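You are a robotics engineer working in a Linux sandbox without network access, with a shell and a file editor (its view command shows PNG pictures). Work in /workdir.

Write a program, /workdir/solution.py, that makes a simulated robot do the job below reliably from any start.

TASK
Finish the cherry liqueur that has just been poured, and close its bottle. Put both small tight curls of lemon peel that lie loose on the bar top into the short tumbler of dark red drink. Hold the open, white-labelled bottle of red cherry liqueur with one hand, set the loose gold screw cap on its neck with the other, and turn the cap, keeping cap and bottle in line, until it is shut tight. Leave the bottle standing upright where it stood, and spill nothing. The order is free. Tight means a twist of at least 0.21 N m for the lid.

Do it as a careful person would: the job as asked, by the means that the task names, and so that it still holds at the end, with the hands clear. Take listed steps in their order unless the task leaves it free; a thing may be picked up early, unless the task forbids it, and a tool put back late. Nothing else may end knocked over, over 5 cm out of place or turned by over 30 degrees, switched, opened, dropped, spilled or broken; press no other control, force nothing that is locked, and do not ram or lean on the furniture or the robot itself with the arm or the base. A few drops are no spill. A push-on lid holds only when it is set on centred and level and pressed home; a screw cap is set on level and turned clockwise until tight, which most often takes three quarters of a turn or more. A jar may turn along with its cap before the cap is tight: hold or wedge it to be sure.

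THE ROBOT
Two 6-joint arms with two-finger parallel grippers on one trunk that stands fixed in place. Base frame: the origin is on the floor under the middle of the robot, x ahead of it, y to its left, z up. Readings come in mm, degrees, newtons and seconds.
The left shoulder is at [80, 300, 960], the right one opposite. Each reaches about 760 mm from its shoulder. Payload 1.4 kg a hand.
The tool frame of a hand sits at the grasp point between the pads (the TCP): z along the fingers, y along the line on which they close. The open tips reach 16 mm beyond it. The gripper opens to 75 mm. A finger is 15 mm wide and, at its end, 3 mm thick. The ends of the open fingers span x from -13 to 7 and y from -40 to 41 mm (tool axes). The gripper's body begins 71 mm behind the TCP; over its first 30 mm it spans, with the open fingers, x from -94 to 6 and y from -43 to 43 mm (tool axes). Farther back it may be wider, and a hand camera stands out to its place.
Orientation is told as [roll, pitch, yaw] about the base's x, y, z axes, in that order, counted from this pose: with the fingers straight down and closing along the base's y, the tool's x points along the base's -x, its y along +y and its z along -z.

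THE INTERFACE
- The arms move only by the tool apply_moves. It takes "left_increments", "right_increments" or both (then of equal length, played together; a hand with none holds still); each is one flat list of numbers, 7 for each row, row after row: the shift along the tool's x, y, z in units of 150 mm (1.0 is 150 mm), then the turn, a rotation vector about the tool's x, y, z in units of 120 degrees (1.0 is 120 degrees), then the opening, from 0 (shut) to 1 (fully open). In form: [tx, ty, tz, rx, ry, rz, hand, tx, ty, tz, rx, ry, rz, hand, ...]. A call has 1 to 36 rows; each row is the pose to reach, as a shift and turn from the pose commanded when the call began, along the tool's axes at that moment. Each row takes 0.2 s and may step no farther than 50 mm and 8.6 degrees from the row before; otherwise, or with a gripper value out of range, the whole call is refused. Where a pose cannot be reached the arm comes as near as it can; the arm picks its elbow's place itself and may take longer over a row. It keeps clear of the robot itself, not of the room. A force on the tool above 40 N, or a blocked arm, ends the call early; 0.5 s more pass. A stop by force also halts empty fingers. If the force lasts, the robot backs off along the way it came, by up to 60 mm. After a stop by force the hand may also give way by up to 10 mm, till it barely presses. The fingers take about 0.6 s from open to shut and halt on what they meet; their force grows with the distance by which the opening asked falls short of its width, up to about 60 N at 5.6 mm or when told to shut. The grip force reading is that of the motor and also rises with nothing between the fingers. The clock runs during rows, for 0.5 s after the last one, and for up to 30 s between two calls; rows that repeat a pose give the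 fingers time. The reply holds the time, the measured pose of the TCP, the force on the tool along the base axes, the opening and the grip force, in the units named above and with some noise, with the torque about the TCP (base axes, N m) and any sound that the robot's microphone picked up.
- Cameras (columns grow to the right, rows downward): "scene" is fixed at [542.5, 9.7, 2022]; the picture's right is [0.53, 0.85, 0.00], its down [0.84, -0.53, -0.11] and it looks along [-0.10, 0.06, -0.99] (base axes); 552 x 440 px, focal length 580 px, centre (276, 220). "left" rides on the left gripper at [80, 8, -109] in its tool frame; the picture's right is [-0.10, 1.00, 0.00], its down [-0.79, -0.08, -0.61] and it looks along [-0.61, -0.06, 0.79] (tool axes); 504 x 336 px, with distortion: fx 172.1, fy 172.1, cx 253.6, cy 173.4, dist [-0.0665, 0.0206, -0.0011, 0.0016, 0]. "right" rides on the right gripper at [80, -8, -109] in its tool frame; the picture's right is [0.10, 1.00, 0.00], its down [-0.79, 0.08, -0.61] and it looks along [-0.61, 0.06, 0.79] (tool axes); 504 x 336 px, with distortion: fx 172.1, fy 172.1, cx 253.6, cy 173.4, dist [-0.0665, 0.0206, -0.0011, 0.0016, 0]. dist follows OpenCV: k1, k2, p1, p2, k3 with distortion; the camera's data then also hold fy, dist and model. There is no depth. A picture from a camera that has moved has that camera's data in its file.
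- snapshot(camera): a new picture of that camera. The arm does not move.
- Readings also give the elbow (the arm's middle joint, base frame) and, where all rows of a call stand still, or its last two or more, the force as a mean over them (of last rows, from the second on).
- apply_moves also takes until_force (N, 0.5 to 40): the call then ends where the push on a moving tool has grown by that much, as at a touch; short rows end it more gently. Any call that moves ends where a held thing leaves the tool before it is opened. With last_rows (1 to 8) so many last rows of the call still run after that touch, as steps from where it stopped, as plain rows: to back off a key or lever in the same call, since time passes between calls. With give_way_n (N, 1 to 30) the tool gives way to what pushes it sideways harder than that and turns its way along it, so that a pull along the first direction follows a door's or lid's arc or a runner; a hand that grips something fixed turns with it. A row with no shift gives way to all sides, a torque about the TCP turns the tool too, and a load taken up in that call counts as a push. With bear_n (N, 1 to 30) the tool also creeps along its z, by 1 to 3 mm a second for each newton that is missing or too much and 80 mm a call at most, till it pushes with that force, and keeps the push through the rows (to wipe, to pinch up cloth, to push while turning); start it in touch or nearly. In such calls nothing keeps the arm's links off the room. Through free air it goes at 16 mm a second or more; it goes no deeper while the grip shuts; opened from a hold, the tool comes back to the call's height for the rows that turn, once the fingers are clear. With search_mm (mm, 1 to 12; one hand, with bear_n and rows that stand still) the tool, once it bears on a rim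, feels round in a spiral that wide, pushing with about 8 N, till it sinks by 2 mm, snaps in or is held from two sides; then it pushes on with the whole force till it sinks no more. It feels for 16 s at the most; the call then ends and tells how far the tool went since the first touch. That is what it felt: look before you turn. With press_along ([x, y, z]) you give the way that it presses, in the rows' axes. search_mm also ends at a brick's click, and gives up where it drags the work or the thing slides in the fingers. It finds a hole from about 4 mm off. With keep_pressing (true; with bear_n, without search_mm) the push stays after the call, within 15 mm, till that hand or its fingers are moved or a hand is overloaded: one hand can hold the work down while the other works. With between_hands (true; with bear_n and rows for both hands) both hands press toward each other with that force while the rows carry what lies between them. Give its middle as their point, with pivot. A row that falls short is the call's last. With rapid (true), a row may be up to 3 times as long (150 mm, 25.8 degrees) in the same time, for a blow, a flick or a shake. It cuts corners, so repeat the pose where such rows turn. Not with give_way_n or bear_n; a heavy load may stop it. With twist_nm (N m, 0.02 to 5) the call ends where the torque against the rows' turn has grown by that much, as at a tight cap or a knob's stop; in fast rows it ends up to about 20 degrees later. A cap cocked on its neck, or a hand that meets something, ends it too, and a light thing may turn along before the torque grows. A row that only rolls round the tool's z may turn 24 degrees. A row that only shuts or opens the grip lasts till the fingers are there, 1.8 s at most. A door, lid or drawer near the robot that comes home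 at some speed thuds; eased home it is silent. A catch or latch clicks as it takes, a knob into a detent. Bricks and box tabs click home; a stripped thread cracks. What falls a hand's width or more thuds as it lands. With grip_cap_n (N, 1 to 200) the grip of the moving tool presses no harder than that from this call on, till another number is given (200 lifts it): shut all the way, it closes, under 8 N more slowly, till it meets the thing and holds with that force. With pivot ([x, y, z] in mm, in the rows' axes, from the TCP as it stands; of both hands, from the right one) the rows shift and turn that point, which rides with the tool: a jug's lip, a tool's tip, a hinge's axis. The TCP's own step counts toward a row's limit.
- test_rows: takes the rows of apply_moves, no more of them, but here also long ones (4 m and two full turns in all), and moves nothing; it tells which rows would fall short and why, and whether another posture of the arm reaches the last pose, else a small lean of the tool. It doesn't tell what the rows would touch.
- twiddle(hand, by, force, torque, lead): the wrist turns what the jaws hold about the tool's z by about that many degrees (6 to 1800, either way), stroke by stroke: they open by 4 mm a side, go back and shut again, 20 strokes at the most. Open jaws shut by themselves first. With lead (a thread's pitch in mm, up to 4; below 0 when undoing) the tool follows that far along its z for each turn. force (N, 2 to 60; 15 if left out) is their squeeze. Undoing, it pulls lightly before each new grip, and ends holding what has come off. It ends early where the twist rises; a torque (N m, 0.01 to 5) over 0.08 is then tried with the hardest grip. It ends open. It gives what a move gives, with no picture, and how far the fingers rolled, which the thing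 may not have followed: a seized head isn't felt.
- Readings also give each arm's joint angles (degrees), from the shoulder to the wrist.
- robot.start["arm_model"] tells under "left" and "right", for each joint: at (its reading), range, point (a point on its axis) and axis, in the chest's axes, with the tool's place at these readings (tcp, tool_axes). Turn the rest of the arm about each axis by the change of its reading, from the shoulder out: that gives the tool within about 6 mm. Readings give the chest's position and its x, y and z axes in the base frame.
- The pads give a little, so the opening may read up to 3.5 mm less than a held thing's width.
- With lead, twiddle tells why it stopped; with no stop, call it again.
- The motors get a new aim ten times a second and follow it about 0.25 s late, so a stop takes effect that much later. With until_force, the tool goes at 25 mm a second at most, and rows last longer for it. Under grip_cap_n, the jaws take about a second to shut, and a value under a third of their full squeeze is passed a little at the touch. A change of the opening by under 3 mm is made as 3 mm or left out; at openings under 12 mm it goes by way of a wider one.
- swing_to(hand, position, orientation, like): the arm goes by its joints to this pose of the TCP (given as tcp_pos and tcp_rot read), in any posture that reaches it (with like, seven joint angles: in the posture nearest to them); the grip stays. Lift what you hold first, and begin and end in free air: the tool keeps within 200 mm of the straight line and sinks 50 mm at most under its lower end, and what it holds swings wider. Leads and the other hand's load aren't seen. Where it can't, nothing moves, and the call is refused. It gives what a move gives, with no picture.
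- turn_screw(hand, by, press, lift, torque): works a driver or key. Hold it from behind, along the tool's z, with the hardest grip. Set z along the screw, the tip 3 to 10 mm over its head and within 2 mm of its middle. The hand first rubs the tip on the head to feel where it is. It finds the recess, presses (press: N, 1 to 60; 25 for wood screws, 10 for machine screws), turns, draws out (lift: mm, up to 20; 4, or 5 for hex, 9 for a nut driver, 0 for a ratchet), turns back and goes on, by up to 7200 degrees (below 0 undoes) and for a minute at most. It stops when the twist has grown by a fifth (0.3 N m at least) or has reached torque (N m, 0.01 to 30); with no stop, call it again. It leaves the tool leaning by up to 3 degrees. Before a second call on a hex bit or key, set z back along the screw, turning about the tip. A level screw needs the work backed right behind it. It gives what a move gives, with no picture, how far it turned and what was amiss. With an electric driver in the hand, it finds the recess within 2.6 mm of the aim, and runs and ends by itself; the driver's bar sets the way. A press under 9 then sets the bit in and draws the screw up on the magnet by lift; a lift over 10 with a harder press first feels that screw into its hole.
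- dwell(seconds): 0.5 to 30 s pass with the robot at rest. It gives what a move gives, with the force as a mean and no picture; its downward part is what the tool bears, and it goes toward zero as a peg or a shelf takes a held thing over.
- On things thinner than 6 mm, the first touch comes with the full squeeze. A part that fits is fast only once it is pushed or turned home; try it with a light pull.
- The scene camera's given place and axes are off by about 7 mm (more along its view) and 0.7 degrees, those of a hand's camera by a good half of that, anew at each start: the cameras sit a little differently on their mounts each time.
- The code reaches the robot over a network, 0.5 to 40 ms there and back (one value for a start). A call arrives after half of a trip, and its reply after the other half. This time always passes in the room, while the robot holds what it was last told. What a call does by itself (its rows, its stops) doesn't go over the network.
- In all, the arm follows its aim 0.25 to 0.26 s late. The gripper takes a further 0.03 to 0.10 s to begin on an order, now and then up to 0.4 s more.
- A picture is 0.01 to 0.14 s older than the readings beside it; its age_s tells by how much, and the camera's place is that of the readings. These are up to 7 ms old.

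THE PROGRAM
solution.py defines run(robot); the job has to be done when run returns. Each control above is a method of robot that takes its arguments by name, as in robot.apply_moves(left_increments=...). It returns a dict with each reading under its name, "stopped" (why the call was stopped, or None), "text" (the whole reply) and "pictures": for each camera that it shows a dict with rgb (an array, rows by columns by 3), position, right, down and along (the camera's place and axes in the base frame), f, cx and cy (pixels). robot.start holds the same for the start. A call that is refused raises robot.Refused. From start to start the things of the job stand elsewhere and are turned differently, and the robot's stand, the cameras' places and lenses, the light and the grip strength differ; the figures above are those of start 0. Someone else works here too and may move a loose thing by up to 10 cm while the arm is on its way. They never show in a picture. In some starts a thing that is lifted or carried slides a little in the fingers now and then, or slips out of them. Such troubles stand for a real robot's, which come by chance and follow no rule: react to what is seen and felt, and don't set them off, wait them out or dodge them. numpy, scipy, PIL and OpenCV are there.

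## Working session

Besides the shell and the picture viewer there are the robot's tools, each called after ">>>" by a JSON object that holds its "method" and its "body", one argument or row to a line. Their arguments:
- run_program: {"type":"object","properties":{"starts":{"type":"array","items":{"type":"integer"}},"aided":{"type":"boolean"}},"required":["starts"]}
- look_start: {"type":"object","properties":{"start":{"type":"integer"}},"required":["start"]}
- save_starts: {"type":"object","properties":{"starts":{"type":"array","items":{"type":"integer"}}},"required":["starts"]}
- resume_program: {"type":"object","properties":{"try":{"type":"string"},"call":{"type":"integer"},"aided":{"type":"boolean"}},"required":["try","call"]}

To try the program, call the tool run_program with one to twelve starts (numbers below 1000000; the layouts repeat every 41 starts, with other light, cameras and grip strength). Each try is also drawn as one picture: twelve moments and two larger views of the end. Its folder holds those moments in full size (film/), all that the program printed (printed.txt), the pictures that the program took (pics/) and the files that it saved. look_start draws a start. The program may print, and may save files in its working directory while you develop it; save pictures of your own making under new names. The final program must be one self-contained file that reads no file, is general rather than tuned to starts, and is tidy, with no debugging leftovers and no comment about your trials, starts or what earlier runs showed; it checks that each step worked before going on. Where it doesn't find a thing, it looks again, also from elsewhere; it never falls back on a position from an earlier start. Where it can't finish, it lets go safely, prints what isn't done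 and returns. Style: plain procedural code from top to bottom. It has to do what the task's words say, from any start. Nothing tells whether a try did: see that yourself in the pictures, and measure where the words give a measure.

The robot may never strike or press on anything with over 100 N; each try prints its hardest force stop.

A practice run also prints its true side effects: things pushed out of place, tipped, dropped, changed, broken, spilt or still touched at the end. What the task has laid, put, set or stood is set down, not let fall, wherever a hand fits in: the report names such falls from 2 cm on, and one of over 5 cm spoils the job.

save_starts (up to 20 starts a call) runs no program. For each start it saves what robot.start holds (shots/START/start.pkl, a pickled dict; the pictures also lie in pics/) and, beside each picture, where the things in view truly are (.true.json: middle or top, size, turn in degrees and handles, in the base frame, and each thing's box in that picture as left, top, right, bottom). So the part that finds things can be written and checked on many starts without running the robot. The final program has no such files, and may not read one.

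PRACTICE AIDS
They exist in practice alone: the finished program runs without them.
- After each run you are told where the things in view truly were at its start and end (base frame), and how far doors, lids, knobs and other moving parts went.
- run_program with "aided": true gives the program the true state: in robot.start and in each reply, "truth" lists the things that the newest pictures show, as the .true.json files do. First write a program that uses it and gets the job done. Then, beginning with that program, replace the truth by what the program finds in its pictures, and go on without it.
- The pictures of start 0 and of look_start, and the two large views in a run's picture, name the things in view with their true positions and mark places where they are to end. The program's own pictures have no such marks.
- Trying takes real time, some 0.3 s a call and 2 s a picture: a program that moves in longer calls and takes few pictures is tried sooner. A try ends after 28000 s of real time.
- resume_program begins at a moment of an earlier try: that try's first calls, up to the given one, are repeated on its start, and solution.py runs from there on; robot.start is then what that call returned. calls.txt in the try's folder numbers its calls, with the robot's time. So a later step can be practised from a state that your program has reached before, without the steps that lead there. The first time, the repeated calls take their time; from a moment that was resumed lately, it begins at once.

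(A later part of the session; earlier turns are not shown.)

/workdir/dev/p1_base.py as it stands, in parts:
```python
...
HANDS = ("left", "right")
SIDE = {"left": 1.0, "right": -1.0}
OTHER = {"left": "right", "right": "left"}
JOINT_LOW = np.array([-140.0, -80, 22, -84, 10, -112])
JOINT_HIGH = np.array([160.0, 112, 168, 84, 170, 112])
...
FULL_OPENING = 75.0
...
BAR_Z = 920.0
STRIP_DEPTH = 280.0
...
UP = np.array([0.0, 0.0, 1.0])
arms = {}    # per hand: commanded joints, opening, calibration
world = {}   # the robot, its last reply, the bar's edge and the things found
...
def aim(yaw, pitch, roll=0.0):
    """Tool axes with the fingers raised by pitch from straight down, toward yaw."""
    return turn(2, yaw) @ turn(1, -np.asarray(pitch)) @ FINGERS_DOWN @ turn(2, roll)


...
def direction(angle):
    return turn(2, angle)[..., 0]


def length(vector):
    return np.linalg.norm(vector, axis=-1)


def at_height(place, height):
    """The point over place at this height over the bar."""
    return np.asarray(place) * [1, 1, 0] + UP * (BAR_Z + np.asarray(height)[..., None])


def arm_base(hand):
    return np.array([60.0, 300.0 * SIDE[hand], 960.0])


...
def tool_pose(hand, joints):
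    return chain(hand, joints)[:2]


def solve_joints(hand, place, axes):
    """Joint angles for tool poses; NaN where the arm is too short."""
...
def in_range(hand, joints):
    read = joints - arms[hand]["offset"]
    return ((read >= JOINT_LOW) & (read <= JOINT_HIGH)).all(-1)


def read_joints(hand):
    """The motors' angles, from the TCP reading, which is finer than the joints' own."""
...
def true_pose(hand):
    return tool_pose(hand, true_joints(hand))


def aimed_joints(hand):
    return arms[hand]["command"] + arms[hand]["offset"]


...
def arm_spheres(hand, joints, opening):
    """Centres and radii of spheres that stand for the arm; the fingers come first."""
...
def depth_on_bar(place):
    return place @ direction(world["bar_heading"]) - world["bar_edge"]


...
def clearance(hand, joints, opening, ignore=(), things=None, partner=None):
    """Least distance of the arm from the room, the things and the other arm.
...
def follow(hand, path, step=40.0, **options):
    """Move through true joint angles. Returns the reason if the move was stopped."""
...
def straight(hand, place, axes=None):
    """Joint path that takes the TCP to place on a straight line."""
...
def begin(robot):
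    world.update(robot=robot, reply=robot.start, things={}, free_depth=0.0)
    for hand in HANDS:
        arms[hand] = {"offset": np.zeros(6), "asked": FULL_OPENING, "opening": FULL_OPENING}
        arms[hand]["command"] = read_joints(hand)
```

```bash
cd /workdir/dev; cat cam.py; cat t5.py; cat t6.py; cat mont.py; cat t3.py
```

```text
import numpy as np,cv2
def camR(p): return np.array([p['right'],p['down'],p['along']])
def proj(p,X,R=None,t=None):
    R=camR(p) if R is None else R;t=p['position'] if t is None else t
    c=(np.asarray(X,float)-t)@R.T;x,y=c[...,0]/c[...,2],c[...,1]/c[...,2]
    if 'dist' in p:
        k1,k2,p1,p2,k3=p['dist'];r=x*x+y*y;d=1+k1*r+k2*r*r+k3*r**3
        x,y=x*d+2*p1*x*y+p2*(r+2*x*x),y*d+p1*(r+2*y*y)+2*p2*x*y
    return np.stack([p['cx']+p['f']*x,p['cy']+p.get('fy',p['f'])*y],-1)
def rays(p,uv):
    K=np.array([[p['f'],0,p['cx']],[0,p.get('fy',p['f']),p['cy']],[0,0,1]])
    u=cv2.undistortPointsIter(np.asarray(uv,float).reshape(-1,1,2),K,np.asarray(p.get('dist',np.zeros(5)),float),None,None,(3,20,1e-9)).reshape(-1,2)
    d=np.c_[u,np.ones(len(u))];return d/np.linalg.norm(d,axis=1,keepdims=True)
import pickle,glob,numpy as np,sys
from cam import *
from kin import *
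np.set_printoptions(suppress=True,linewidth=200,precision=1)
def segs(p):
    g=cv2.cvtColor(p['rgb'],cv2.COLOR_RGB2GRAY);g=(255*(g/255.)**0.7).astype(np.uint8)
    s=cv2.createLineSegmentDetector(cv2.LSD_REFINE_STD).detect(g)[0].reshape(-1,4)+0.5
    l=np.hypot(s[:,0]-s[:,2],s[:,1]-s[:,3]);m=(s[:,:2]+s[:,2:])/2
    k=(l>14)&~((np.abs(m[:,0]-253)<150)&(m[:,1]>145))
    s=s[k];a,b=rays(p,s[:,:2]),rays(p,s[:,2:]);n=np.cross(a,b);ang=np.linalg.norm(n,axis=1)
    return n/ang[:,None]@camR(p),ang,s
def manh(N,w):
    R=np.eye(3)
    for sg in (5,4,3,2,2,1.5,1.2,1,1,1):
        n=N@R.T;k=np.abs(n).argmin(1);r=n[np.arange(len(n)),k];J=np.cross(n,np.eye(3)[k])
        s=np.radians(sg)*np.maximum(1,0.15/w)
        W=w/(1+(r/s)**2)**2/np.maximum(1,0.15/w)**2
        H=(J*W[:,None]).T@J;d=-np.linalg.solve(H+1e-4*np.eye(3),(J*W[:,None]).T@r);R=Rot.from_rotvec(d).as_matrix()@R
    return R,H
if __name__=='__main__':
  for run in sys.argv[1:]:
    for h in ('left','right'):
        D=[]
        for f in sorted(glob.glob(run+f'/snap*{h}*')):
            p=pickle.load(open(f,'rb'))['pictures'][h];N,w,_=segs(p);R,H=manh(N,w)
            v=Rot.from_matrix(R).as_rotvec(degrees=True);C=camR(p);D.append((v,C,H))
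            if run==sys.argv[1] and h=='left': print(v,C@v,np.linalg.eigvalsh(H)*10,len(w))
        A=np.vstack([np.linalg.cholesky(H).T@np.c_[np.eye(3),C.T] for v,C,H in D]);b=np.concatenate([np.linalg.cholesky(H).T@v for v,C,H in D])
        for nm,sl in (('base',slice(0,3)),('tool',slice(3,6)),('both',slice(0,6))):
            x=np.linalg.lstsq(A[:,sl],b,rcond=None)[0];print(run[-8:],h,nm,x,'rms %.2f'%(np.sqrt(((A[:,sl]@x-b)**2).sum()/sum(np.trace(H) for v,C,H in D))))
from t5 import *
def blobs(p):
    a=p['rgb'].astype(np.float32);y=np.minimum(a[...,0],a[...,1]*1.25)-a[...,2];m=(y>25)&(y>0.3*a[...,0])&(a[...,1]>0.62*a[...,0])
    n,lab,s,c=cv2.connectedComponentsWithStats(cv2.morphologyEx(m.astype(np.uint8),cv2.MORPH_CLOSE,np.ones((3,3))))
    k=s[1:,4]>6;s=s[1:][k];return np.c_[s[:,0]+s[:,2]/2,s[:,1]+s[:,3]/2]
mount={'left':[80,8,-109],'right':[80,-8,-109]}
import json
for run in sys.argv[1:]:
    s=int(run.split('start')[1]);s0=pickle.load(open(f'../shots/{s}/start.pkl','rb'))
    T=[x['centre'] for x in json.load(open(f'../shots/{s}/pics/000_scene.true.json'))['things'] if x['name'] in('lid','lemon twist')]
    for h in ('left','right'):
        Rc=camR(s0['pictures'][h])@from_rpy(s0[h+'_tcp_rot']);tc=from_rpy(s0[h+'_tcp_rot']).T@(s0['pictures'][h]['position']-s0[h+'_tcp_pos'])
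        D=[];O=[]
        for f in sorted(glob.glob(run+f'/snap*{h}*')):
            p=pickle.load(open(f,'rb'))['pictures'][h];N,w,_=segs(p);R,H=manh(N,w)
            v=Rot.from_matrix(R).as_rotvec(degrees=True);C=camR(p);Rt=C.T@Rc;tcp=p['position']-Rt@tc
            U,_,V=np.linalg.svd(Rt);Rt=U@V;q=ik(h,tcp,Rt)
            J=[];Jp=[]
            for j in range(6):
                d=np.zeros(6);d[j]=0.01;a,b=fk(h,q+d),fk(h,q);J.append(Rot.from_matrix(a[1]@b[1].T).as_rotvec(degrees=True)*100);Jp.append((a[0]-b[0])*100)
            J=np.array(J).T;Jp=np.array(Jp).T
            D.append((v,np.c_[J[:,[0,1,4,5]],Rt[:,:2],J[:,1]*np.sin(np.radians(q[1]+q[2]+q[3]))],H))
            B=blobs(p);Ct=C@R.T;pos=tcp+R@Rt@tc
            for X in T:
                u=proj(p,X,Ct,pos)
                if (np.array(X)-pos)@Ct[2]<50 or len(B)==0: continue
                d=np.linalg.norm(B-u,axis=1);i=d.argmin()
                if d[i]<14:
                    r=rays(p,B[i])[0]@Ct;O.append((r,np.array(X)-pos,Rt,Jp,np.linalg.norm(X-pos)))
        A=np.vstack([np.linalg.cholesky(H).T@J for v,J,H in D]);b=np.concatenate([np.linalg.cholesky(H).T@v for v,J,H in D])
        for sl in (slice(0,4),slice(0,6),slice(0,7)):
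            x=np.linalg.lstsq(A[:,sl],b,rcond=None)[0];print(run[-8:],h,x,'rms %.2f'%(np.sqrt(((A[:,sl]@x-b)**2).sum()/sum(np.trace(H) for v,C,H in D))),end=' | ')
        print()
        for nm in ('none','tool','base+tool','joint+tool'):
            A=[];b=[]
            for r,d,Rt,Jp,L in O:
                P=(np.eye(3)-np.outer(r,r))*(250/L);A.append(P@{'none':np.zeros((3,1)),'tool':Rt,'base+tool':np.c_[np.eye(3),Rt],'joint+tool':np.c_[Jp,Rt]}[nm]);b.append(P@d)
            A=np.vstack(A);b=np.concatenate(b);x=np.linalg.solve(A.T@A+0.05*np.eye(A.shape[1]),A.T@b);print('     ',nm,len(O),x,'rms %.1f'%np.sqrt(((A@x-b)**2).sum()/len(O)))
import sys,cv2,numpy as np
# mont.py out cols scale files...
out,cols,sc=sys.argv[1],int(sys.argv[2]),float(sys.argv[3]);ims=[]
for f in sys.argv[4:]:
    im=cv2.imread(f)
    if ('left' in f or 'right' in f) and im.shape[0]==336: im=im[::-1,::-1]
    im=cv2.resize(im,None,fx=sc,fy=sc,interpolation=cv2.INTER_CUBIC if sc>1 else cv2.INTER_AREA)
    cv2.putText(im,f.split('/')[-1][:-4],(4,14),0,0.5,(0,255,0),1);ims.append(im)
H=max(i.shape[0] for i in ims);W=max(i.shape[1] for i in ims)
ims=[cv2.copyMakeBorder(i,0,H-i.shape[0],0,W-i.shape[1],0) for i in ims]
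while len(ims)%cols: ims.append(ims[0]*0)
cv2.imwrite('/workdir/pics/'+out+'.png',np.vstack([np.hstack(ims[i:i+cols]) for i in range(0,len(ims),cols)]))
import pickle,glob,numpy as np,json
from cam import *
from kin import *
def ortho(p,o,u,v,ur,vr,k):
    U,V=np.meshgrid(np.arange(ur[0],ur[1],1/k),np.arange(vr[0],vr[1],1/k))
    X=o+U[...,None]*u+V[...,None]*v;q=proj(p,X).astype(np.float32)
    off=-0.5
    im=cv2.remap(p['rgb'][...,::-1].copy(),q[...,0]+off,q[...,1]+off,cv2.INTER_CUBIC)
    im=(255*(im/255.)**0.7).astype(np.uint8)
    for a in range(int(np.ceil(ur[0]/20))*20,ur[1],20):
        x=int((a-ur[0])*k);im[::6,x]=(0,255,0);cv2.putText(im,str(a),(x-10,12),0,0.35,(0,0,255),1)
    for a in range(int(np.ceil(vr[0]/20))*20,vr[1],20):
        y=int((a-vr[0])*k);im[y,::6]=(0,255,0);cv2.putText(im,str(a),(0,y),0,0.35,(0,0,255),1)
    return im
if __name__=='__main__':
    L=lambda n:pickle.load(open(glob.glob(f'../runs/005_start0/snap_{n:03d}*')[0],'rb'))['pictures']
    p=L(10)['right'];R=aim(0,90)
    a=ortho(p,np.array([330.6,101,1101.5]),R[:,2],R[:,0],(-260,40),(-140,130),2.5)
    p=L(2)['right'];c=np.array([554,59,920.]);d=c-p['position'];d[2]=0;d/=np.linalg.norm(d)
    b=ortho(p,c,np.cross(d,[0,0,1]),np.array([0,0,-1.]),(-60,60),(-260,10),2.5)
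    p=L(5)['right'];d=c-p['position'];d[2]=0;d/=np.linalg.norm(d)
    b2=ortho(p,c,np.cross(d,[0,0,1]),np.array([0,0,-1.]),(-40,40),(-265,-130),5)
    p=L(2)['right'];c=np.array([639,-68,920.]);d=c-p['position'];d[2]=0;d/=np.linalg.norm(d)
    b3=ortho(p,c,np.cross(d,[0,0,1]),np.array([0,0,-1.]),(-50,50),(-115,20),5)
    cv2.imwrite('../pics/a.png',np.hstack([a,b,b2,b3]))
    p=pickle.load(open('../shots/0/start.pkl','rb'))['pictures']['scene']
    cv2.imwrite('../pics/b.png',ortho(p,np.array([0,0,920.]),np.array([0,-1.,0]),np.array([-1.,0,0]),(-400,300),(-800,-60),1))
```

View /workdir/start0/pics/000_scene.png

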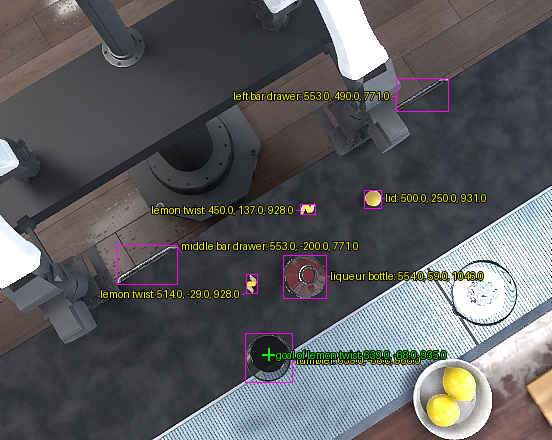

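```bash
cd /workdir/dev; python3 mont.py sc1 5 0.7 $(for i in $(seq 0 19); do echo ../shots/$i/pics/000_scene.png; done); python3 mont.py sc2 5 0.7 $(for i in $(seq 20 40); do echo ../shots/$i/pics/000_scene.png; done); cat e6.py; cat ../shots/0/pics/000_scene.true.json | head -c 2500; cat ../summ2.py
```

```text
LOG=[]
def run(robot):
    init(robot);rng=np.random.default_rng(int(abs(robot.start['pictures']['scene']['position'][0])*10))
    for h in SIDE: go(h,[280,300*SIDE[h],1020])
    V={'a':(np.array([.5,1.1,-1.3,1.2,.7,.7]),np.linspace(1.3,0.3,12)),'b':(np.array([.5,1.1,-1.3,1.2,.7,.7]),np.linspace(1.6,0.6,12)),
       'c':(np.array([.5,1.1,-1.3,1.2,.7,.7]),np.linspace(1.3,0.3,20)),'d':(np.array([.5,1.1,1.1,-1.4,.7,.7]),np.linspace(1.4,0.4,12))}
    for h in SIDE:
        s=SIDE[h]
        for k in range(16):
            while True:
                t=np.array([rng.uniform(300,470),s*rng.uniform(150,420),rng.uniform(1010,1200)]);R=aim(np.degrees(np.arctan2(t[1]-300*s,t[0]-60))+rng.uniform(-45,45),rng.uniform(0,75),rng.uniform(-15,15))
                if ok(h,t,R,5) and ik(h,t,R)[2]>25 and (t+R@[80,0,-109])[2]>1000: break
            q=ik(h,t,R);jgo(h,q);name='abcd'[k%4];amp,dec=V[name];off=np.zeros(6);E=[pose(h)[0]-t]
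            for it in range(3):
                play(h,[fk(h,q+off+amp*a*(-1)**i) for i,a in enumerate(dec)]+[fk(h,q+off)]);E.append(pose(h)[0]-t)
                off+=q-ik(h,*pose(h))
            LOG.append((name,h,E));snap(h)
        jgo(h,ik(h,np.array([280,300*s,1020]),aim(0,0)))
    pickle.dump(LOG,open('log.pkl','wb'))
{"time_s": 0.0, "things": [{"name": "lemon twist", "centre": [514.0, -29.0, 928.0], "size": [31.0, 16.0, 16.0], "yaw": -52.0, "tilt": 163, "foot_top_z": [918.0, 938.0], "box": [246, 274, 257, 293]}, {"name": "tumbler", "centre": [639.0, -68.0, 966.0], "size": [80.0, 78.0, 92.0], "yaw": 12.0, "tilt": 0, "foot_top_z": [920.0, 1012.0], "box": [245, 333, 292, 382]}, {"name": "lemon twist", "centre": [450.0, 137.0, 928.0], "size": [31.0, 16.0, 16.0], "yaw": -115.0, "tilt": 166, "foot_top_z": [918.0, 938.0], "box": [300, 204, 315, 214]}, {"name": "liqueur bottle", "centre": [554.0, 59.0, 1046.0], "size": [72.0, 72.0, 253.0], "yaw": 72.0, "tilt": 0, "foot_top_z": [920.0, 1173.0], "box": [283, 255, 326, 298]}, {"name": "lid", "centre": [500.0, 250.0, 931.0], "size": [32.0, 32.0, 22.0], "yaw": 90.0, "tilt": 0, "foot_top_z": [920.0, 942.0], "box": [364, 190, 381, 208]}, {"name": "middle bar drawer", "centre": [553.0, -200.0, 771.0], "handles": [[355.0, -200.0, 795.0]], "moves": "slides", "axis": [-1.0, 0.0, 0.0], "now": 0.0, "shut_open": [0.0, 320.0], "box": [117, 245, 177, 284]}, {"name": "left bar drawer", "centre": [553.0, 490.0, 771.0], "handles": [[355.0, 490.0, 795.0]], "moves": "slides", "axis": [-1.0, 0.0, 0.0], "now": 0.0, "shut_open": [0.0, 320.0], "box": [396, 78, 448, 111]}, {"name": "lemon juice bottle", "centre": [720.0, -406.0, 1014.0], "size": [53.0, 53.0, 188.0], "yaw": 100.0, "tilt": 0, "foot_top_z": [920.0, 1108.0]}]}import json,pickle,numpy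 as np,sys
for s in sys.argv[1:]:
    t=json.load(open(f'shots/{s}/pics/000_scene.true.json'))['things']
    d=pickle.load(open(f'shots/{s}/start.pkl','rb'))
    o=[]
    for x in t:
        if 'size' not in x:
            if 'drawer' in x['name']: o.append('drw%s %s'%(x['handles'][0],x['axis']))
            continue
        o.append('%s %s'%(x['name'].replace('lemon twist','T').replace('liqueur bottle','B'),[int(v) for v in x['centre']]))
    print(s,d['left_tcp_pos'],d['left_tcp_rot'],d['right_tcp_pos'],d['right_tcp_rot'],np.round(d['pictures']['scene']['position']),d['pictures']['scene']['f'],d['pictures']['left']['f'],d['pictures']['left']['dist'],'\n    ',' | '.join(sorted(o)))
```

View /workdir/pics/sc1.png

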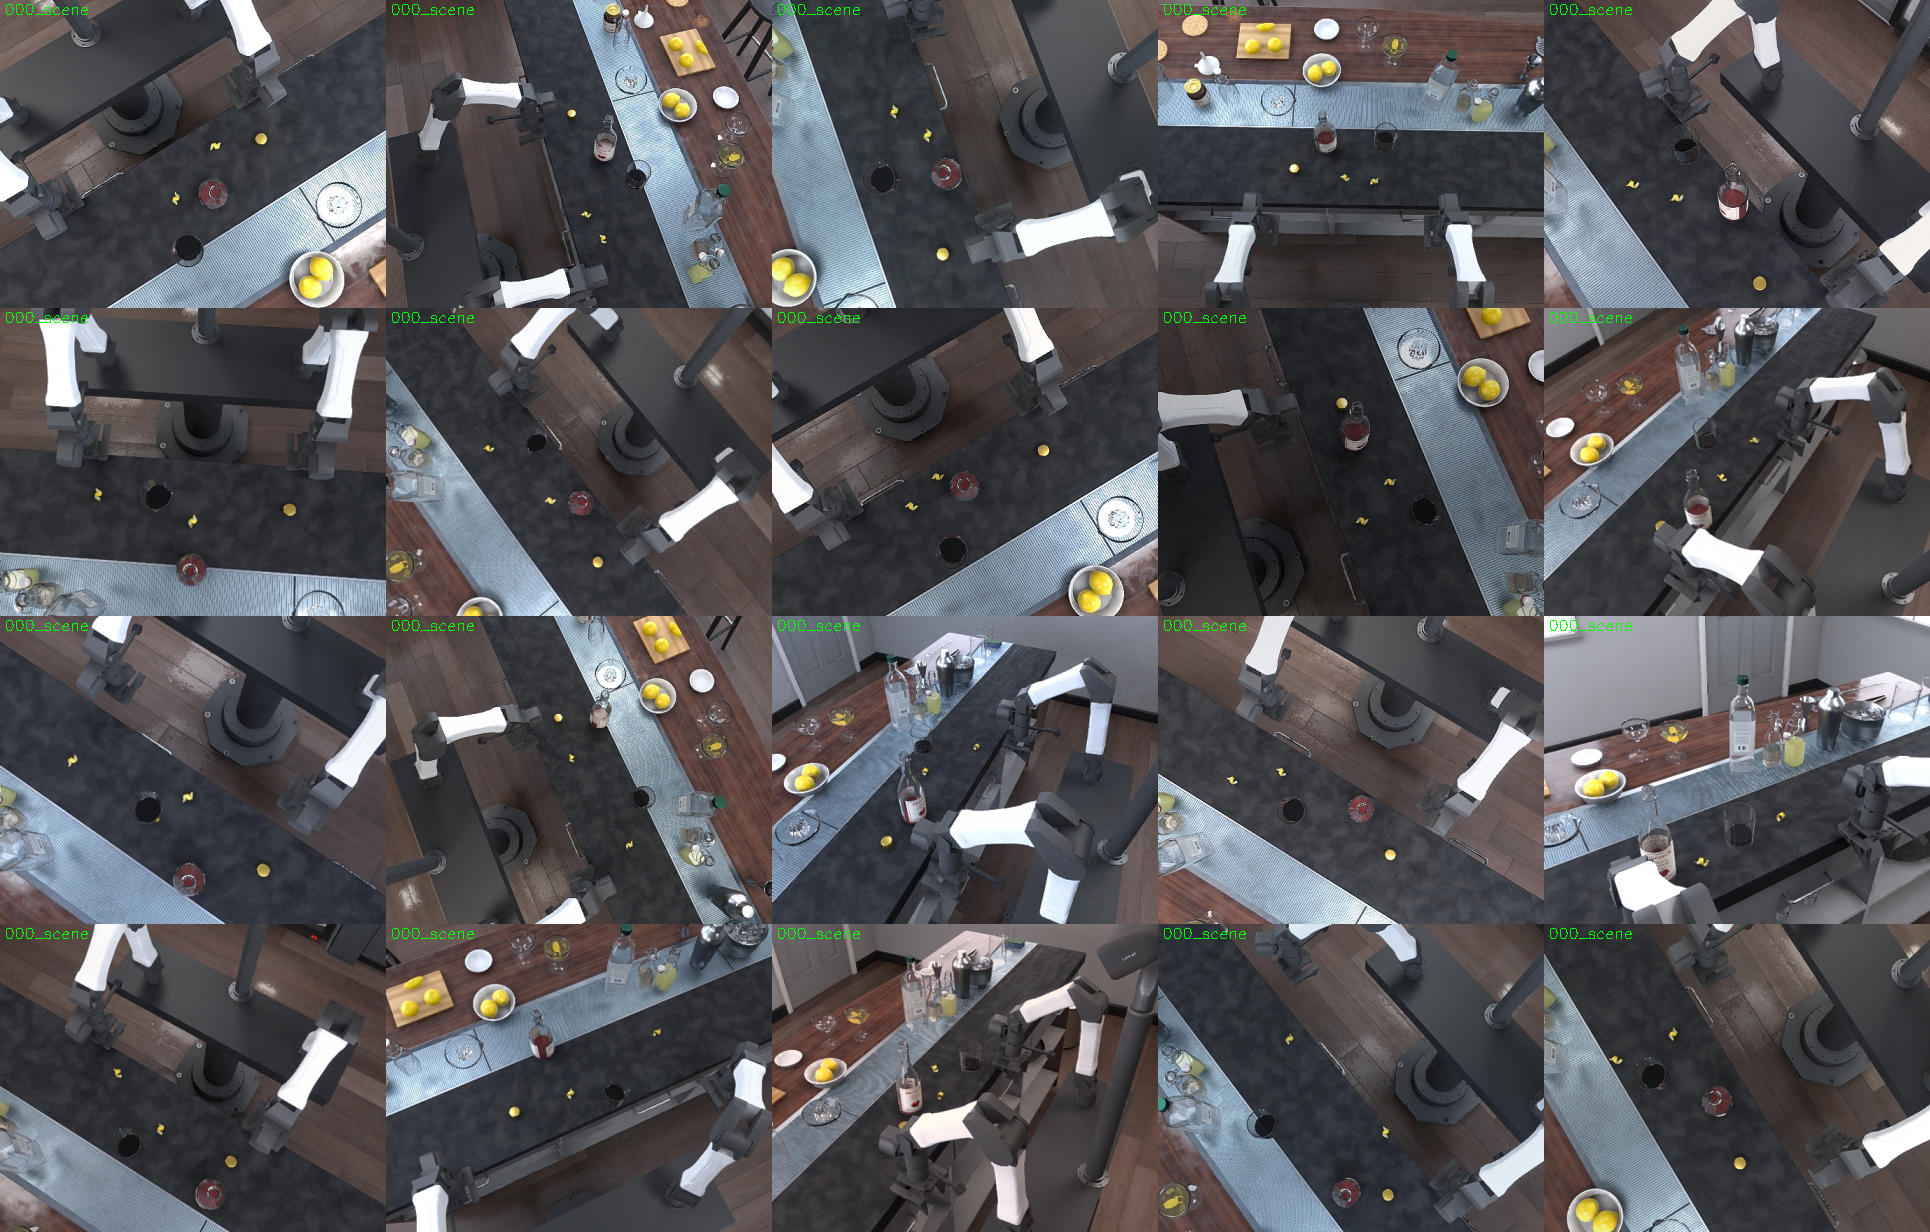

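```bash
cd /workdir/dev; cat > p2_camera.py <<'EOF'


# ------------------------------------------------------------------- cameras

def project(view, points):
    """Pixel columns and rows of points; NaN for those behind the camera or far off its axis."""
    local = (points - view["place"]) @ view["axes"].T
    ahead = np.where(local[..., 2] > 0.4 * length(local), local[..., 2], np.nan)
    x, y = local[..., 0] / ahead, local[..., 1] / ahead
    k1, k2, p1, p2, k3 = view["distortion"]
    square = x * x + y * y
    scale = 1 + square * (k1 + square * (k2 + square * k3))
    bent = np.stack([x * scale + 2 * p1 * x * y + p2 * (square + 2 * x * x),
                     y * scale + 2 * p2 * x * y + p1 * (square + 2 * y * y)], -1)
    return bent * np.diag(view["lens"])[:2] + view["lens"][:2, 2]


def camera_rays(view, pixels):
    """Unit rays through pixels, in the camera's axes."""
    flat = cv2.undistortPointsIter(np.asarray(pixels, float).reshape(-1, 1, 2), view["lens"],
                                   view["distortion"], None, None, (3, 20, 1e-9)).reshape(-1, 2)
    rays = np.column_stack([flat, np.ones(len(flat))])
    return rays / length(rays)[:, None]


def sample(image, pixels):
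    """The image's values at pixels; NaN outside it."""
    flat = np.nan_to_num(pixels.reshape(-1, 2), nan=-9.0).astype(np.float32)
    padded = np.pad(flat, ((0, -len(flat) % 1024), (0, 0))).reshape(-1, 1024, 2)
    values = cv2.remap(image, padded, None, cv2.INTER_LINEAR, borderValue=(np.nan,) * 4)
    return values.reshape(-1, *image.shape[2:])[:len(flat)].reshape(*pixels.shape[:-1], *image.shape[2:])


def make_view(camera, picture):
    rough = np.array([picture["right"], picture["down"], picture["along"]], float)
    lens = np.array([[picture["f"], 0, picture["cx"] - 0.5],
                     [0, picture.get("fy", picture["f"]), picture["cy"] - 0.5], [0, 0, 1]])
    view = {"camera": camera, "rgb": np.asarray(picture["rgb"], np.float32), "lens": lens,
            "distortion": np.array(picture.get("dist", np.zeros(5)), float),
            "place": np.array(picture["position"], float),
            "axes": Rotation.from_matrix(rough).as_matrix()}
    view["shade"] = np.log(view["rgb"].mean(-1) + 12)
    return view


def find_bar(view):
    """Heading and distance of the bar's front edge, from the pale mat behind the dark strip."""
    best = (0.0, 700.0)
    along = np.arange(-900.0, 900, 15)[:, None]
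    for angles, distances, gaps in ((np.arange(-70, 70, 2.0), np.arange(-250, 300, 10.0), (20, 60)),
                                    (np.arange(-3, 3, 0.25), np.arange(-25, 25, 1.0), (3, 6))):
        scores = []
        for angle in best[0] + angles:
            normal = direction(angle)
            line = (best[1] + distances)[:, None, None] * normal + along * direction(angle + 90)
            steps = [sample(view["shade"], project(view, line + BAR_Z * UP + gap * normal))
                     - sample(view["shade"], project(view, line + BAR_Z * UP - gap * normal))
                     for gap in gaps]
            scores.append(np.nansum(np.clip(steps, -1, 1), axis=(0, 2)))
        row, column = np.unravel_index(np.argmax(scores), np.shape(scores))
        best = (best[0] + angles[row], best[1] + distances[column])
    return best[0], best[1] - STRIP_DEPTH
EOF
cat p1_base.py p2_camera.py > lib.py
cat > t7.py <<'EOF'
from lib import *
import pickle,json,time,glob
for s in sorted(int(f.split('/')[-1]) for f in glob.glob('../shots/*')):
    d=pickle.load(open(f'../shots/{s}/start.pkl','rb'));t=time.time()
    h,e=find_bar(make_view('scene',d['pictures']['scene']))
    T=json.load(open(f'../shots/{s}/pics/000_scene.true.json'))['things']
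    dr=[x for x in T if 'drawer' in x['name']];lid=[x['centre'] for x in T if x['name']=='lid']
    te=(np.array(dr[0]['handles'][0])@-np.array(dr[0]['axis'])+25) if dr else np.nan
    print(s,h,e,'err %.0f'%(e-te),'lid %.0f'%((np.array(lid[0])@direction(h)-e) if lid else np.nan),'%.2fs'%(time.time()-t),end=' | ')
EOF
python3 t7.py; python3 -c "
import pickle;d=pickle.load(open('/workdir/shots/0/start.pkl','rb'));print(d.keys());print({k:v for k,v in d['pictures']['left'].items() if k!='rgb'});print(d['left_tcp_pos'],d['left_tcp_rot'])"
```

```text
0 -0.25 379.0 err -1 lid 120 0.20s | 1 0.0 467.0 err -13 lid 133 0.18s | 2 -0.5 476.0 err -4 lid 121 0.18s | 3 -0.25 510.0 err -20 lid 139 0.18s | 4 0.75 380.0 err 0 lid 122 0.19s | 5 -0.25 388.0 err 8 lid 111 0.18s | 6 0.0 486.0 err 6 lid 114 0.18s | 7 -0.25 471.0 err -9 lid 128 0.18s | 8 -0.25 417.0 err -13 lid 132 0.18s | 9 -0.25 483.0 err 3 lid 116 0.18s | 10 -0.5 528.0 err -2 lid 119 0.18s | 11 0.5 470.0 err -10 lid 133 0.18s | 12 0.75 457.0 err 27 lid 97 0.18s | 13 0.0 520.0 err -10 lid 130 0.18s | 14 -0.5 490.0 err 10 lid nan 0.19s | 15 0.0 383.0 err 3 lid 117 0.18s | 16 0.0 377.0 err -3 lid 123 0.17s | 17 0.0 364.0 err -16 lid 136 0.16s | 18 0.25 478.0 err -2 lid 123 0.16s | 19 0.25 530.0 err 0 lid 121 0.16s | 20 0.0 525.0 err -5 lid 125 0.16s | 21 -0.5 336.0 err 6 lid 112 0.16s | 22 0.25 479.0 err -1 lid 122 0.16s | 23 0.0 511.0 err -19 lid 139 0.16s | 24 -0.25 497.0 err 17 lid 102 0.16s | 25 44.75 479.0 err -3 lid 120 0.16s | 26 0.25 486.0 err 6 lid 115 0.17s | 27 0.25 393.0 err 13 lid 108 0.17s | 28 0.0 494.0 err 14 lid 106 0.17s | 29 3.0 433.0 err 3 lid 132 0.18s | 30 1.0 376.0 err -4 lid 128 0.18s | 31 -0.25 474.0 err -6 lid 125 0.19s | 32 -1.25 478.0 err -2 lid 116 0.18s | 33 -0.5 471.0 err -9 lid 128 0.18s | 34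 0.5 379.0 err -1 lid 121 0.18s | 35 0.0 478.0 err -2 lid 122 0.19s | 36 0.5 482.0 err 2 lid 121 0.18s | 37 0.0 465.0 err -15 lid 135 0.18s | 38 0.25 485.0 err 5 lid 116 0.18s | 39 -0.5 378.0 err -2 lid 121 0.17s | 40 -1.0 520.0 err -10 lid 125 0.17s | 41 -0.25 378.0 err -2 lid 121 0.18s | 42 -1.0 480.0 err 0 lid 115 0.18s | 55 0.0 474.0 err -6 lid 126 0.18s | 62 -0.5 335.0 err 5 lid 113 0.17s | 63 0.25 478.0 err -2 lid nan 0.18s | 66 45.0 482.0 err 0 lid 118 0.18s | 72 0.0 478.0 err -2 lid nan 0.18s | 107 45.0 481.0 err -1 lid 119 0.18s | 148 44.75 493.0 err 11 lid 106 0.18s | dict_keys(['stopped', 'text', 'clock', 'left_tcp_pos', 'left_tcp_rot', 'left_force', 'left_moment', 'left_gripper_width', 'left_gripper_force', 'left_joint angles', 'left_elbow', 'right_tcp_pos', 'right_tcp_rot', 'right_force', 'right_moment', 'right_gripper_width', 'right_gripper_force', 'right_joint angles', 'right_elbow', 'chest position', 'chest axes', 'pictures', 'arm_model'])
{'position': array([225.7, 309.7, 994. ]), 'right': array([0.0975, 0.9952, 0.0017]), 'down': array([ 0.7828, -0.0777,  0.6174]), 'along': array([ 0.6147, -0.0589, -0.7866]), 'f': 172.1, 'cx': 253.6, 'cy': 173.4, 'fy': 172.1, 'dist': array([-0.0665,  0.0206, -0.0011,  0.0016,  0.    ]), 'model': 'radial', 'age_s': 0.038}
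[306.6, 301.8, 885.0] [0.1, -0.4, 0.0]
```

```bash
cd /workdir/dev; cat > p3_travel.py <<'EOF'


# ------------------------------------------------------------------ planning

def grid(*ranges):
    """All combinations of the ranges' values, one flat array for each range."""
    return [values.ravel().astype(float) for values in np.meshgrid(*ranges, indexing="ij")]


def choose(hand, paths, costs, opening, least, ample, **options):
    """Index and total cost of the best of paths (n, poses, 6), or (None, inf).

    A path must keep least clear of everything; each mm short of ample adds 1 to its cost.
    """
    usable = np.flatnonzero(in_range(hand, paths).all(-1))
    usable = usable[np.argsort(costs[usable], kind="stable")]
    best, lowest = None, np.inf
    size = max(1, 200 // paths.shape[1])
    for first in range(0, len(usable), size):
        part = usable[first:first + size]
        if costs[part[0]] >= lowest:
            break
        gaps = clearance(hand, paths[part], opening, **options).min(-1)
        totals = np.where(gaps >= least, costs[part] + np.maximum(ample - gaps, 0), np.inf)
        if totals.min() < lowest:
            best, lowest = part[totals.argmin()], totals.min()
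    return best, lowest


def route(hand, goal):
    """Joint path from the arm's pose to goal through free air, or None."""
    start, opening = aimed_joints(hand), arms[hand]["opening"]
    ends = clearance(hand, np.array([start, goal]), opening)
    random = np.random.default_rng(0)

    def span(a, b):
        return length((a - b) * [8, 7, 5, 3, 3, 1.5])

    def free(a, b, margin):
        line = np.linspace(a, b, 3 + int(span(a, b) / 14))
        need = np.minimum(ends[0] - 2 + 0.12 * span(line, start), ends[1] - 2 + 0.12 * span(line, goal))
        need = np.minimum(need, margin)
        return all((clearance(hand, line[k::3], opening) >= need[k::3]).all() for k in (1, 2, 0))

    for margin in (25, 12):
        if free(start, goal, margin):
            return [goal]
        share = random.uniform(0, 1, (500, 1))
        spread = random.uniform(0.15, 1, (500, 1)) * [25, 30, 30, 30, 35, 15]
        stops = start + share * (goal - start) + spread * random.normal(size=(500, 6))
        stops = stops[in_range(hand, stops)]
        stops = stops[clearance(hand, stops, opening) >= margin]
        stops = stops[np.argsort(span(stops, start) + span(stops, goal))][:120]
        firsts, lasts = [], []
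        for stop in stops:
            from_start, to_goal = free(start, stop, margin), free(stop, goal, margin)
            if from_start and to_goal:
                return [stop, goal]
            firsts += [stop] * from_start
            lasts += [stop] * to_goal
        pairs = sorted(([a, b] for a in firsts for b in lasts),
                       key=lambda pair: span(start, pair[0]) + span(*pair) + span(pair[1], goal))
        for a, b in pairs[:150]:
            if free(a, b, margin):
                return [a, b, goal]
    return None


def travel(hand, goal):
    """Go to goal through free air. Tells whether the arm got there."""
    path = route(hand, goal)
    if path is None:
        return False
    return follow(hand, np.repeat(path, 2, axis=0)) is None


def front_pose(hand, inward, height, yaw, pitch, roll, depth=0.0):
    """Joints for a pose in front of the bar, as like the one asked for as there is room for.

    inward, yaw and roll count toward the robot's middle, from the arm's base and the bar's normal.
    """
    normal, side = direction(world["bar_heading"]), -SIDE[hand]
    back, shift, rise, tilt = grid(np.arange(0, 420, 20), (-60, 0, 60), (-80, -40, 0, 40), (0, 12, 24))
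    places = (at_height(arm_base(hand), height + rise)
              + (depth - back - depth_on_bar(arm_base(hand)))[:, None] * normal
              + (side * (inward + shift))[:, None] * np.cross(UP, normal))
    poses = solve_joints(hand, places, aim(world["bar_heading"] + side * yaw, pitch + tilt, side * roll))
    costs = 0.1 * back + 0.15 * np.abs(shift) + 0.2 * np.abs(rise) + 0.6 * tilt
    best, _ = choose(hand, poses[:, None], costs, arms[hand]["opening"], 20, 40)
    return None if best is None else poses[best]


def park(hand):
    goal = front_pose(hand, -60, 130, 10, 25, 0, depth=-150)
    return goal is not None and travel(hand, goal)


def leave_start(hand):
    """Draw the hand back from the bar and raise it above the bar's top."""
    place, axes = tool_pose(hand, aimed_joints(hand))
    points, radii = arm_spheres(hand, aimed_joints(hand), FULL_OPENING)
    back = np.clip((depth_on_bar(points) + radii).max() + 20, 0, max(place[0] - 228, 0))
    place = place - back * direction(world["bar_heading"])
    for goal in (place, np.maximum(place, [-np.inf, -np.inf, BAR_Z + 50])):
        path = straight(hand, goal)
        if in_range(hand, path).all():
            follow(hand, path, step=25)


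def take_view(camera):
    """A new picture, with the camera's place corrected as far as it is known."""
    view = make_view(camera, world["robot"].snapshot(camera=camera)["pictures"][camera])
    view["opening"] = arms[camera]["opening"] if camera in HANDS else None
    view["arms"] = {hand: read_joints(hand) for hand in HANDS}
    return view


SURVEY = ((-70, 190, 50, 50, -20), (0, 140, -20, 20, -30), (110, 230, 30, 40, 20),
          (210, 250, -15, 55, -15), (190, 150, 10, 25, 0), (90, 150, 20, 72, 0))


def survey():
    """Pictures of the bar from both hands in varied poses, and from the scene camera."""
    views = []
    for hand in HANDS:
        leave_start(hand)
        park(hand)
    for hand in HANDS:
        for wish in SURVEY:
            goal = front_pose(hand, *wish)
            if goal is not None and travel(hand, goal):
                views.append(take_view(hand))
        park(hand)
    return views + [take_view("scene")]
EOF
cat p1_base.py p2_camera.py p3_travel.py > lib.py
cat > fake.py <<'EOF'
import pickle,json,numpy as np
from scipy.spatial.transform import Rotation
import lib
def truth(s):
    T=[]
    for c in ('scene','left','right'):
        for x in json.load(open(f'/workdir/shots/{s}/pics/000_{c}.true.json'))['things']:
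            if 'size' in x and not any(y['centre']==x['centre'] for y in T): T.append(x)
    return T
class Fake:
    def __init__(s,n):
        s.start=pickle.load(open(f'/workdir/shots/{n}/start.pkl','rb'));s.r=dict(s.start);s.rows=0;s.calls=0;s.log=[]
    def apply_moves(s,left_increments=None,right_increments=None,**k):
        s.calls+=1;s.r=dict(s.r)
        for h,inc in (('left',left_increments),('right',right_increments)):
            if inc is None: continue
            R=Rotation.from_euler('xyz',s.r[h+'_tcp_rot'],degrees=True).as_matrix()@lib.FINGERS_DOWN;p=np.array(s.r[h+'_tcp_pos'])
            for row in np.reshape(inc,(-1,7)):
                p2=p+R@row[:3]*150;R2=R@Rotation.from_rotvec(row[3:6]*120,degrees=True).as_matrix();s.rows+=1
                q=lib.solve_joints(h,p2,R2);s.log.append((h,q))
            s.r[h+'_tcp_pos']=p2;s.r[h+'_tcp_rot']=Rotation.from_matrix(R2@lib.FINGERS_DOWN).as_euler('xyz',degrees=True);s.r[h+'_joint angles']=np.insert(q,2,0);s.r[h+'_gripper_width']=row[6]*75
        return s.r
    def snapshot(s,camera): return s.start
EOF
cat > t8.py <<'EOF'
from lib import *
import lib,time
from fake import *
np.set_printoptions(suppress=True,precision=0,linewidth=200)
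for s in range(41):
    r=Fake(s);begin(r);t=time.time()
    world['bar_heading'],world['bar_edge']=find_bar(make_view('scene',r.start['pictures']['scene']))
    V=survey();T=truth(s)
    th={{'liqueur bottle':'bottle','tumbler':'tumbler'}[x['name']]:np.array(x['centre']) for x in T if x['name'] in('liqueur bottle','tumbler')}
    world['free_depth']=300
    c=[clearance(h,np.array([q for hh,q in r.log if hh==h]),75,things=th,ignore=HANDS).min() for h in HANDS]
    print(s,len(V),r.calls,r.rows,'%.1fs'%(time.time()-t),np.array(c),true_pose('left')[0],true_pose('right')[0])
    if s in (0,25,19):
        for v in V[:-1]: print('   ',v['camera'],tool_pose(v['camera'],v['arms'][v['camera']])[0],v['arms'][v['camera']])
EOF
python3 t8.py
```

```text
0 13 20 158 0.7s [17. 17.] [ 231.  359. 1050.] [ 227. -361. 1050.]
    left [ 301.  369. 1030.] [ -40.  -12.  111.   82.   40. -110.]
    left [ 260.  299. 1060.] [  9. -19. 102.  80.  99.  -3.]
    left [ 280.  189. 1150.] [ 20. -21.  87.  74.  84.  12.]
    left [ 319.   89. 1170.] [ 63.   3.  74.  77. 154.  46.]
    left [ 259.  109. 1070.] [ 48.  -7.  91.  76. 105.  35.]
    left [ 300.  209. 1070.] [ 21. -56. 142.  22.  91.   0.]
    right [ 297. -371. 1030.] [ -41.  -13.  111.   82.   40. -111.]
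    right [ 258. -301. 1060.] [  8. -20. 102.  80.  99.  -3.]
    right [ 278. -191. 1150.] [ 20. -21.  87.  75.  84.  13.]
    right [ 319.  -91. 1170.] [ 63.   3.  74.  78. 154.  47.]
    right [ 259. -111. 1070.] [ 48.  -7.  91.  76. 105.  35.]
    right [ 298. -211. 1070.] [ 21. -56. 142.  23.  92.   1.]
1 13 20 150 0.7s [23. 22.] [ 317.  360. 1050.] [ 317. -360. 1050.]
2 13 20 149 0.7s [25. 23.] [ 329.  358. 1050.] [ 323. -362. 1050.]
3 13 20 138 0.6s [53. 49.] [ 362.  359. 1050.] [ 358. -361. 1050.]
4 13 20 156 0.6s [16. 17.] [ 225.  362. 1050.] [ 235. -358. 1050.]
5 13 20 152 0.6s [17. 17.] [ 240.  359. 1050.] [ 236. -361. 1050.]
6 13 20 146 0.7s [32. 30.] [ 336.  360. 1050.] [ 336. -360. 1050.]
7 13 20 150 0.7s [23. 24.] [ 323.  359. 1050.] [ 319. -361. 1050.]
8 13 20 142 0.6s [47. 46.] [ 269.  359. 1050.] [ 265. -361. 1050.]
9 13 20 149 0.6s [30. 23.] [ 335.  359. 1050.] [ 331. -361. 1050.]
10 13 20 138 0.7s [59. 55.] [ 381.  357. 1050.] [ 375. -363. 1050.]
11 13 20 150 0.7s [24. 23.] [ 317.  362. 1050.] [ 323. -358. 1050.]
12 13 20 141 0.6s [70. 68.] [ 302.  363. 1050.] [ 312. -357. 1050.]
13 13 20 138 0.6s [54. 54.] [ 370.  360. 1050.] [ 370. -360. 1050.]
14 13 20 140 0.6s [34. 31.] [ 343.  358. 1050.] [ 337. -362. 1050.]
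15 13 20 156 0.5s [16. 17.] [ 233.  360. 1050.] [ 233. -360. 1050.]
16 13 20 160 0.6s [16. 28.] [ 227.  360. 1050.] [ 227. -360. 1050.]
17 13 20 158 0.5s [17. 17.] [ 214.  360. 1050.] [ 214. -360. 1050.]
18 13 20 148 0.6s [24. 63.] [ 326.  361. 1050.] [ 330. -359. 1050.]
19 13 20 138 0.5s [62. 59.] [ 378.  361. 1050.] [ 382. -359. 1050.]
    left [ 448.  372. 1110.] [-24.  15.  65.  82.  43. -86.]
    left [ 409.  302. 1060.] [ 4. 12. 73. 77. 98. -7.]
    left [ 429.  192. 1150.] [11.  9. 61. 72. 78.  5.]
    left [ 470.   92. 1170.] [ 39.  34.  25.  81. 132.  24.]
    left [ 410.  112. 1070.] [30. 19. 62. 75. 98. 18.]
    left [ 449.  212. 1070.] [  9. -19. 128.  -1.  80.  -3.]
    right [ 452. -368. 1110.] [-23.  15.  64.  82.  43. -85.]
    right [ 411. -298. 1060.] [ 5. 13. 72. 77. 98. -7.]
    right [ 431. -188. 1150.] [11. 10. 60. 72. 78.  5.]
    right [ 470.  -88. 1170.] [ 39.  35.  22.  83. 132.  24.]
    right [ 410. -108. 1070.] [30. 20. 61. 76. 98. 18.]
    right [ 451. -208. 1070.] [  9. -18. 128.  -1.  80.  -3.]
20 13 20 138 0.5s [58. 56.] [ 375.  360. 1050.] [ 375. -360. 1050.]
21 13 16 139 0.4s [67. 67.] [ 189.  359. 1050.] [ 183. -361. 1010.]
22 13 20 148 0.5s [24. 24.] [ 327.  361. 1050.] [ 331. -359. 1050.]
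23 13 20 138 0.5s [51. 50.] [ 361.  360. 1050.] [ 361. -360. 1050.]
24 13 20 140 0.5s [36. 35.] [ 349.  359. 1050.] [ 345. -361. 1050.]
25 12 19 150 1.4s [26. 46.] [ 71. 396. 970.] [ 427.  -20. 1050.]
    left [ 135.  374. 1020.] [-28. -41. 121.  84. 102.   5.]
    left [ 226.  310. 1150.] [ -3. -35.  92.  84.  97.  29.]
    left [ 297.  324. 1090.] [ 22. -15. 101.  83. 144.  61.]
    left [ 283.  253. 1070.] [ 18. -14.  96.  83. 110.  50.]
    left [ 226.  338. 1070.] [ 32. -69. 137.  53. 143.  25.]
    right [ 470.    8. 1110.] [ 24.  38.  38.  73.  33. -74.]
    right [ 406.   43. 1060.] [ 50.  39.  36.  75. 103.  -8.]
    right [ 343.  135. 1150.] [51. 35. 30. 66. 71.  5.]
    right [ 329.  178. 1170.] [ 71.  33.  40.  46. 127.   4.]
    right [ 273.  178. 1070.] [68. 46. 22. 75. 98. 10.]
    right [ 400.  164. 1070.] [50. 20. 88.  0. 76. -5.]
26 13 20 144 0.5s [31. 71.] [ 334.  361. 1050.] [ 338. -359. 1050.]
27 13 20 150 0.5s [23. 24.] [ 241.  361. 1050.] [ 245. -359. 1050.]
28 13 20 140 0.5s [35. 34.] [ 344.  360. 1050.] [ 344. -360. 1050.]
29 13 20 140 0.6s [47. 67.] [ 264.  371. 1050.] [ 302. -347. 1050.]
30 13 20 157 0.5s [17. 17.] [ 220.  363. 1050.] [ 232. -357. 1050.]
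31 13 20 149 0.5s [25. 23.] [ 326.  359. 1050.] [ 322. -361. 1050.]
32 13 20 148 0.5s [30. 24.] [ 336.  354. 1050.] [ 320. -366. 1050.]
33 13 20 150 0.6s [22. 23.] [ 324.  358. 1050.] [ 318. -362. 1050.]
34 13 20 158 0.5s [17. 17.] [ 226.  361. 1050.] [ 232. -359. 1050.]
35 13 20 148 0.5s [24. 24.] [ 328.  360. 1050.] [ 328. -360. 1050.]
36 13 20 147 0.5s [25. 30.] [ 329.  362. 1050.] [ 335. -358. 1050.]
37 13 20 150 0.6s [24. 23.] [ 315.  360. 1050.] [ 315. -360. 1050.]
38 13 20 146 0.6s [29. 31.] [ 333.  361. 1050.] [ 337. -359. 1050.]
39 13 20 158 0.5s [17. 17.] [ 231.  359. 1050.] [ 225. -361. 1050.]
40 13 20 138 0.5s [56. 51.] [ 376.  354. 1050.] [ 364. -365. 1050.]
```

```bash
cd /workdir/dev; sed -i 's/SURVEY = ((-70, 190, 50, 50, -20)/SURVEY = ((-70, 190, 45, 50, 15)/' p3_travel.py; sed -i 's/JOINT_LOW = np.array(\[-140.0, -80,/JOINT_LOW = np.array([-140.0, -65,/' p1_base.py
cat > e8.py <<'EOF'


def run(robot):
    import pickle
    begin(robot)
    world['bar_heading'],world['bar_edge']=find_bar(make_view('scene',robot.start['pictures']['scene']))
    V=survey()
    for v in V: v['rgb']=v['rgb'].astype(np.uint8);del v['shade']
    pickle.dump(dict(views=V,truth=robot.snapshot(camera='scene')['truth'],bar=(world['bar_heading'],world['bar_edge'])),open('survey.pkl','wb'))
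    print(len(V))
EOF
cat p1_base.py p2_camera.py p3_travel.py e8.py > ../solution.py
```

```text
(no output)
```

>>> {"method": "run_program", "body": {
  "starts": [0,25,19],
  "aided": true
}}

```text
start 0: the program ran to its end; ended at 40 s after 34 calls; force stops 0; side effects: none; picture: runs/014_start0/film.png
truly, at the start (base frame, mm): lemon twist middle [514.0, -29.0, 928.0], turned -52.0 degrees; tumbler middle [639.0, -68.0, 966.0], turned 12.0 degrees; lemon twist middle [450.0, 137.0, 928.0], turned -115.0 degrees; liqueur bottle middle [554.0, 59.0, 1046.0], turned 72.0 degrees; lid middle [500.0, 250.0, 931.0], turned 90.0 degrees; middle bar drawer middle [553.0, -200.0, 771.0], slid to 0.0 (shut 0.0, open 320.0); left bar drawer middle [553.0, 490.0, 771.0], slid to 0.0 (shut 0.0, open 320.0); lemon juice bottle middle [720.0, -406.0, 1014.0], turned 100.0 degrees
truly, at the end (base frame, mm): lemon twist middle [514.0, -29.0, 928.0], turned -52.0 degrees; tumbler middle [639.0, -68.0, 966.0], turned 12.0 degrees; lemon twist middle [450.0, 137.0, 928.0], turned -115.0 degrees; liqueur bottle middle [554.0, 59.0, 1046.0], turned 72.0 degrees; lid middle [500.0, 250.0, 931.0], turned 90.0 degrees; left bar drawer middle [553.0, 490.0, 771.0], slid to 0.0 (shut 0.0, open 320.0)
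truly, parts that move: middle bar drawer slides from 0 (shut) to 320 (open) mm: 0 at the start, 0 to 0 on the way, 0 at the end; left bar drawer slides from 0 (shut) to 320 (open) mm: 0 at the start, 0 to 0 on the way, 0 at the end; lemon juice bottle stopper turns from 0 (shut) to 180 (open) degrees: -157.3 at the start, -157.3 to -157.3 on the way, -157.3 at the end; lemon juice bottle lever turns from 0 (shut) to 135 (open) degrees: 24.3 at the start, 24.3 to 24.3 on the way, 24.3 at the end; lemon juice bottle bail turns from 0 (shut) to 170 (open) degrees: 168.1 at the start, 168.1 to 168.1 on the way, 168.1 at the end
13

start 25: the program ran to its end; ended at 41 s after 32 calls; force stops 0; side effects: none; picture: runs/014_start25/film.png
truly, at the start (base frame, mm): lemon twist middle [535.0, 197.0, 928.0], turned 21.0 degrees; tumbler middle [559.0, 385.0, 966.0], turned -57.0 degrees; lemon twist middle [418.0, 341.0, 928.0], turned -93.0 degrees; liqueur bottle middle [414.0, 603.0, 1046.0], turned 11.0 degrees; middle bar drawer middle [603.0, 320.0, 771.0], slid to 0.0 (shut 0.0, open 320.0); lid middle [247.0, 601.0, 931.0], turned 135.0 degrees
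truly, at the end (base frame, mm): lemon twist middle [535.0, 197.0, 928.0], turned 21.0 degrees; tumbler middle [559.0, 385.0, 966.0], turned -57.0 degrees; lemon twist middle [418.0, 341.0, 928.0], turned -93.0 degrees; liqueur bottle middle [414.0, 603.0, 1046.0], turned 11.0 degrees; lid middle [247.0, 601.0, 931.0], turned 135.0 degrees
truly, parts that move: middle bar drawer slides from 0 (shut) to 320 (open) mm: 0 at the start, 0 to 0 on the way, 0 at the end
12

start 19: the program ran to its end; ended at 36 s after 34 calls; force stops 0; side effects: none; picture: runs/014_start19/film.png
truly, at the start (base frame, mm): lemon twist middle [789.0, -206.0, 928.0], turned 117.0 degrees; tumbler middle [722.0, -109.0, 966.0], turned -163.0 degrees; lemon twist middle [623.0, -186.0, 928.0], turned 25.0 degrees; liqueur bottle middle [615.0, 36.0, 1046.0], turned 105.0 degrees; lid middle [650.0, 200.0, 931.0], turned 90.0 degrees; middle bar drawer middle [703.0, -250.0, 771.0], slid to 0.0 (shut 0.0, open 320.0); left bar drawer middle [703.0, 440.0, 771.0], slid to 0.0 (shut 0.0, open 320.0)
truly, at the end (base frame, mm): lemon twist middle [789.0, -206.0, 928.0], turned 117.0 degrees; tumbler middle [722.0, -109.0, 966.0], turned -163.0 degrees; lemon twist middle [623.0, -186.0, 928.0], turned 25.0 degrees; liqueur bottle middle [615.0, 36.0, 1046.0], turned 105.0 degrees; lid middle [650.0, 200.0, 931.0], turned 90.0 degrees; middle bar drawer middle [703.0, -250.0, 771.0], slid to 0.0 (shut 0.0, open 320.0); left bar drawer middle [703.0, 440.0, 771.0], slid to 0.0 (shut 0.0, open 320.0)
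truly, parts that move: middle bar drawer slides from 0 (shut) to 320 (open) mm: 0 at the start, 0 to 0 on the way, 0 at the end; left bar drawer slides from 0 (shut) to 320 (open) mm: 0 at the start, 0 to 0 on the way, 0 at the end; empty swing-top bottle lever turns from 0 (shut) to 135 (open) degrees: -0 at the start, -0 to -0 on the way, -0 at the end; lemon juice bottle lever turns from 0 (shut) to 135 (open) degrees: 24.3 at the start, 24.3 to 24.3 on the way, 24.3 at the end
13
```

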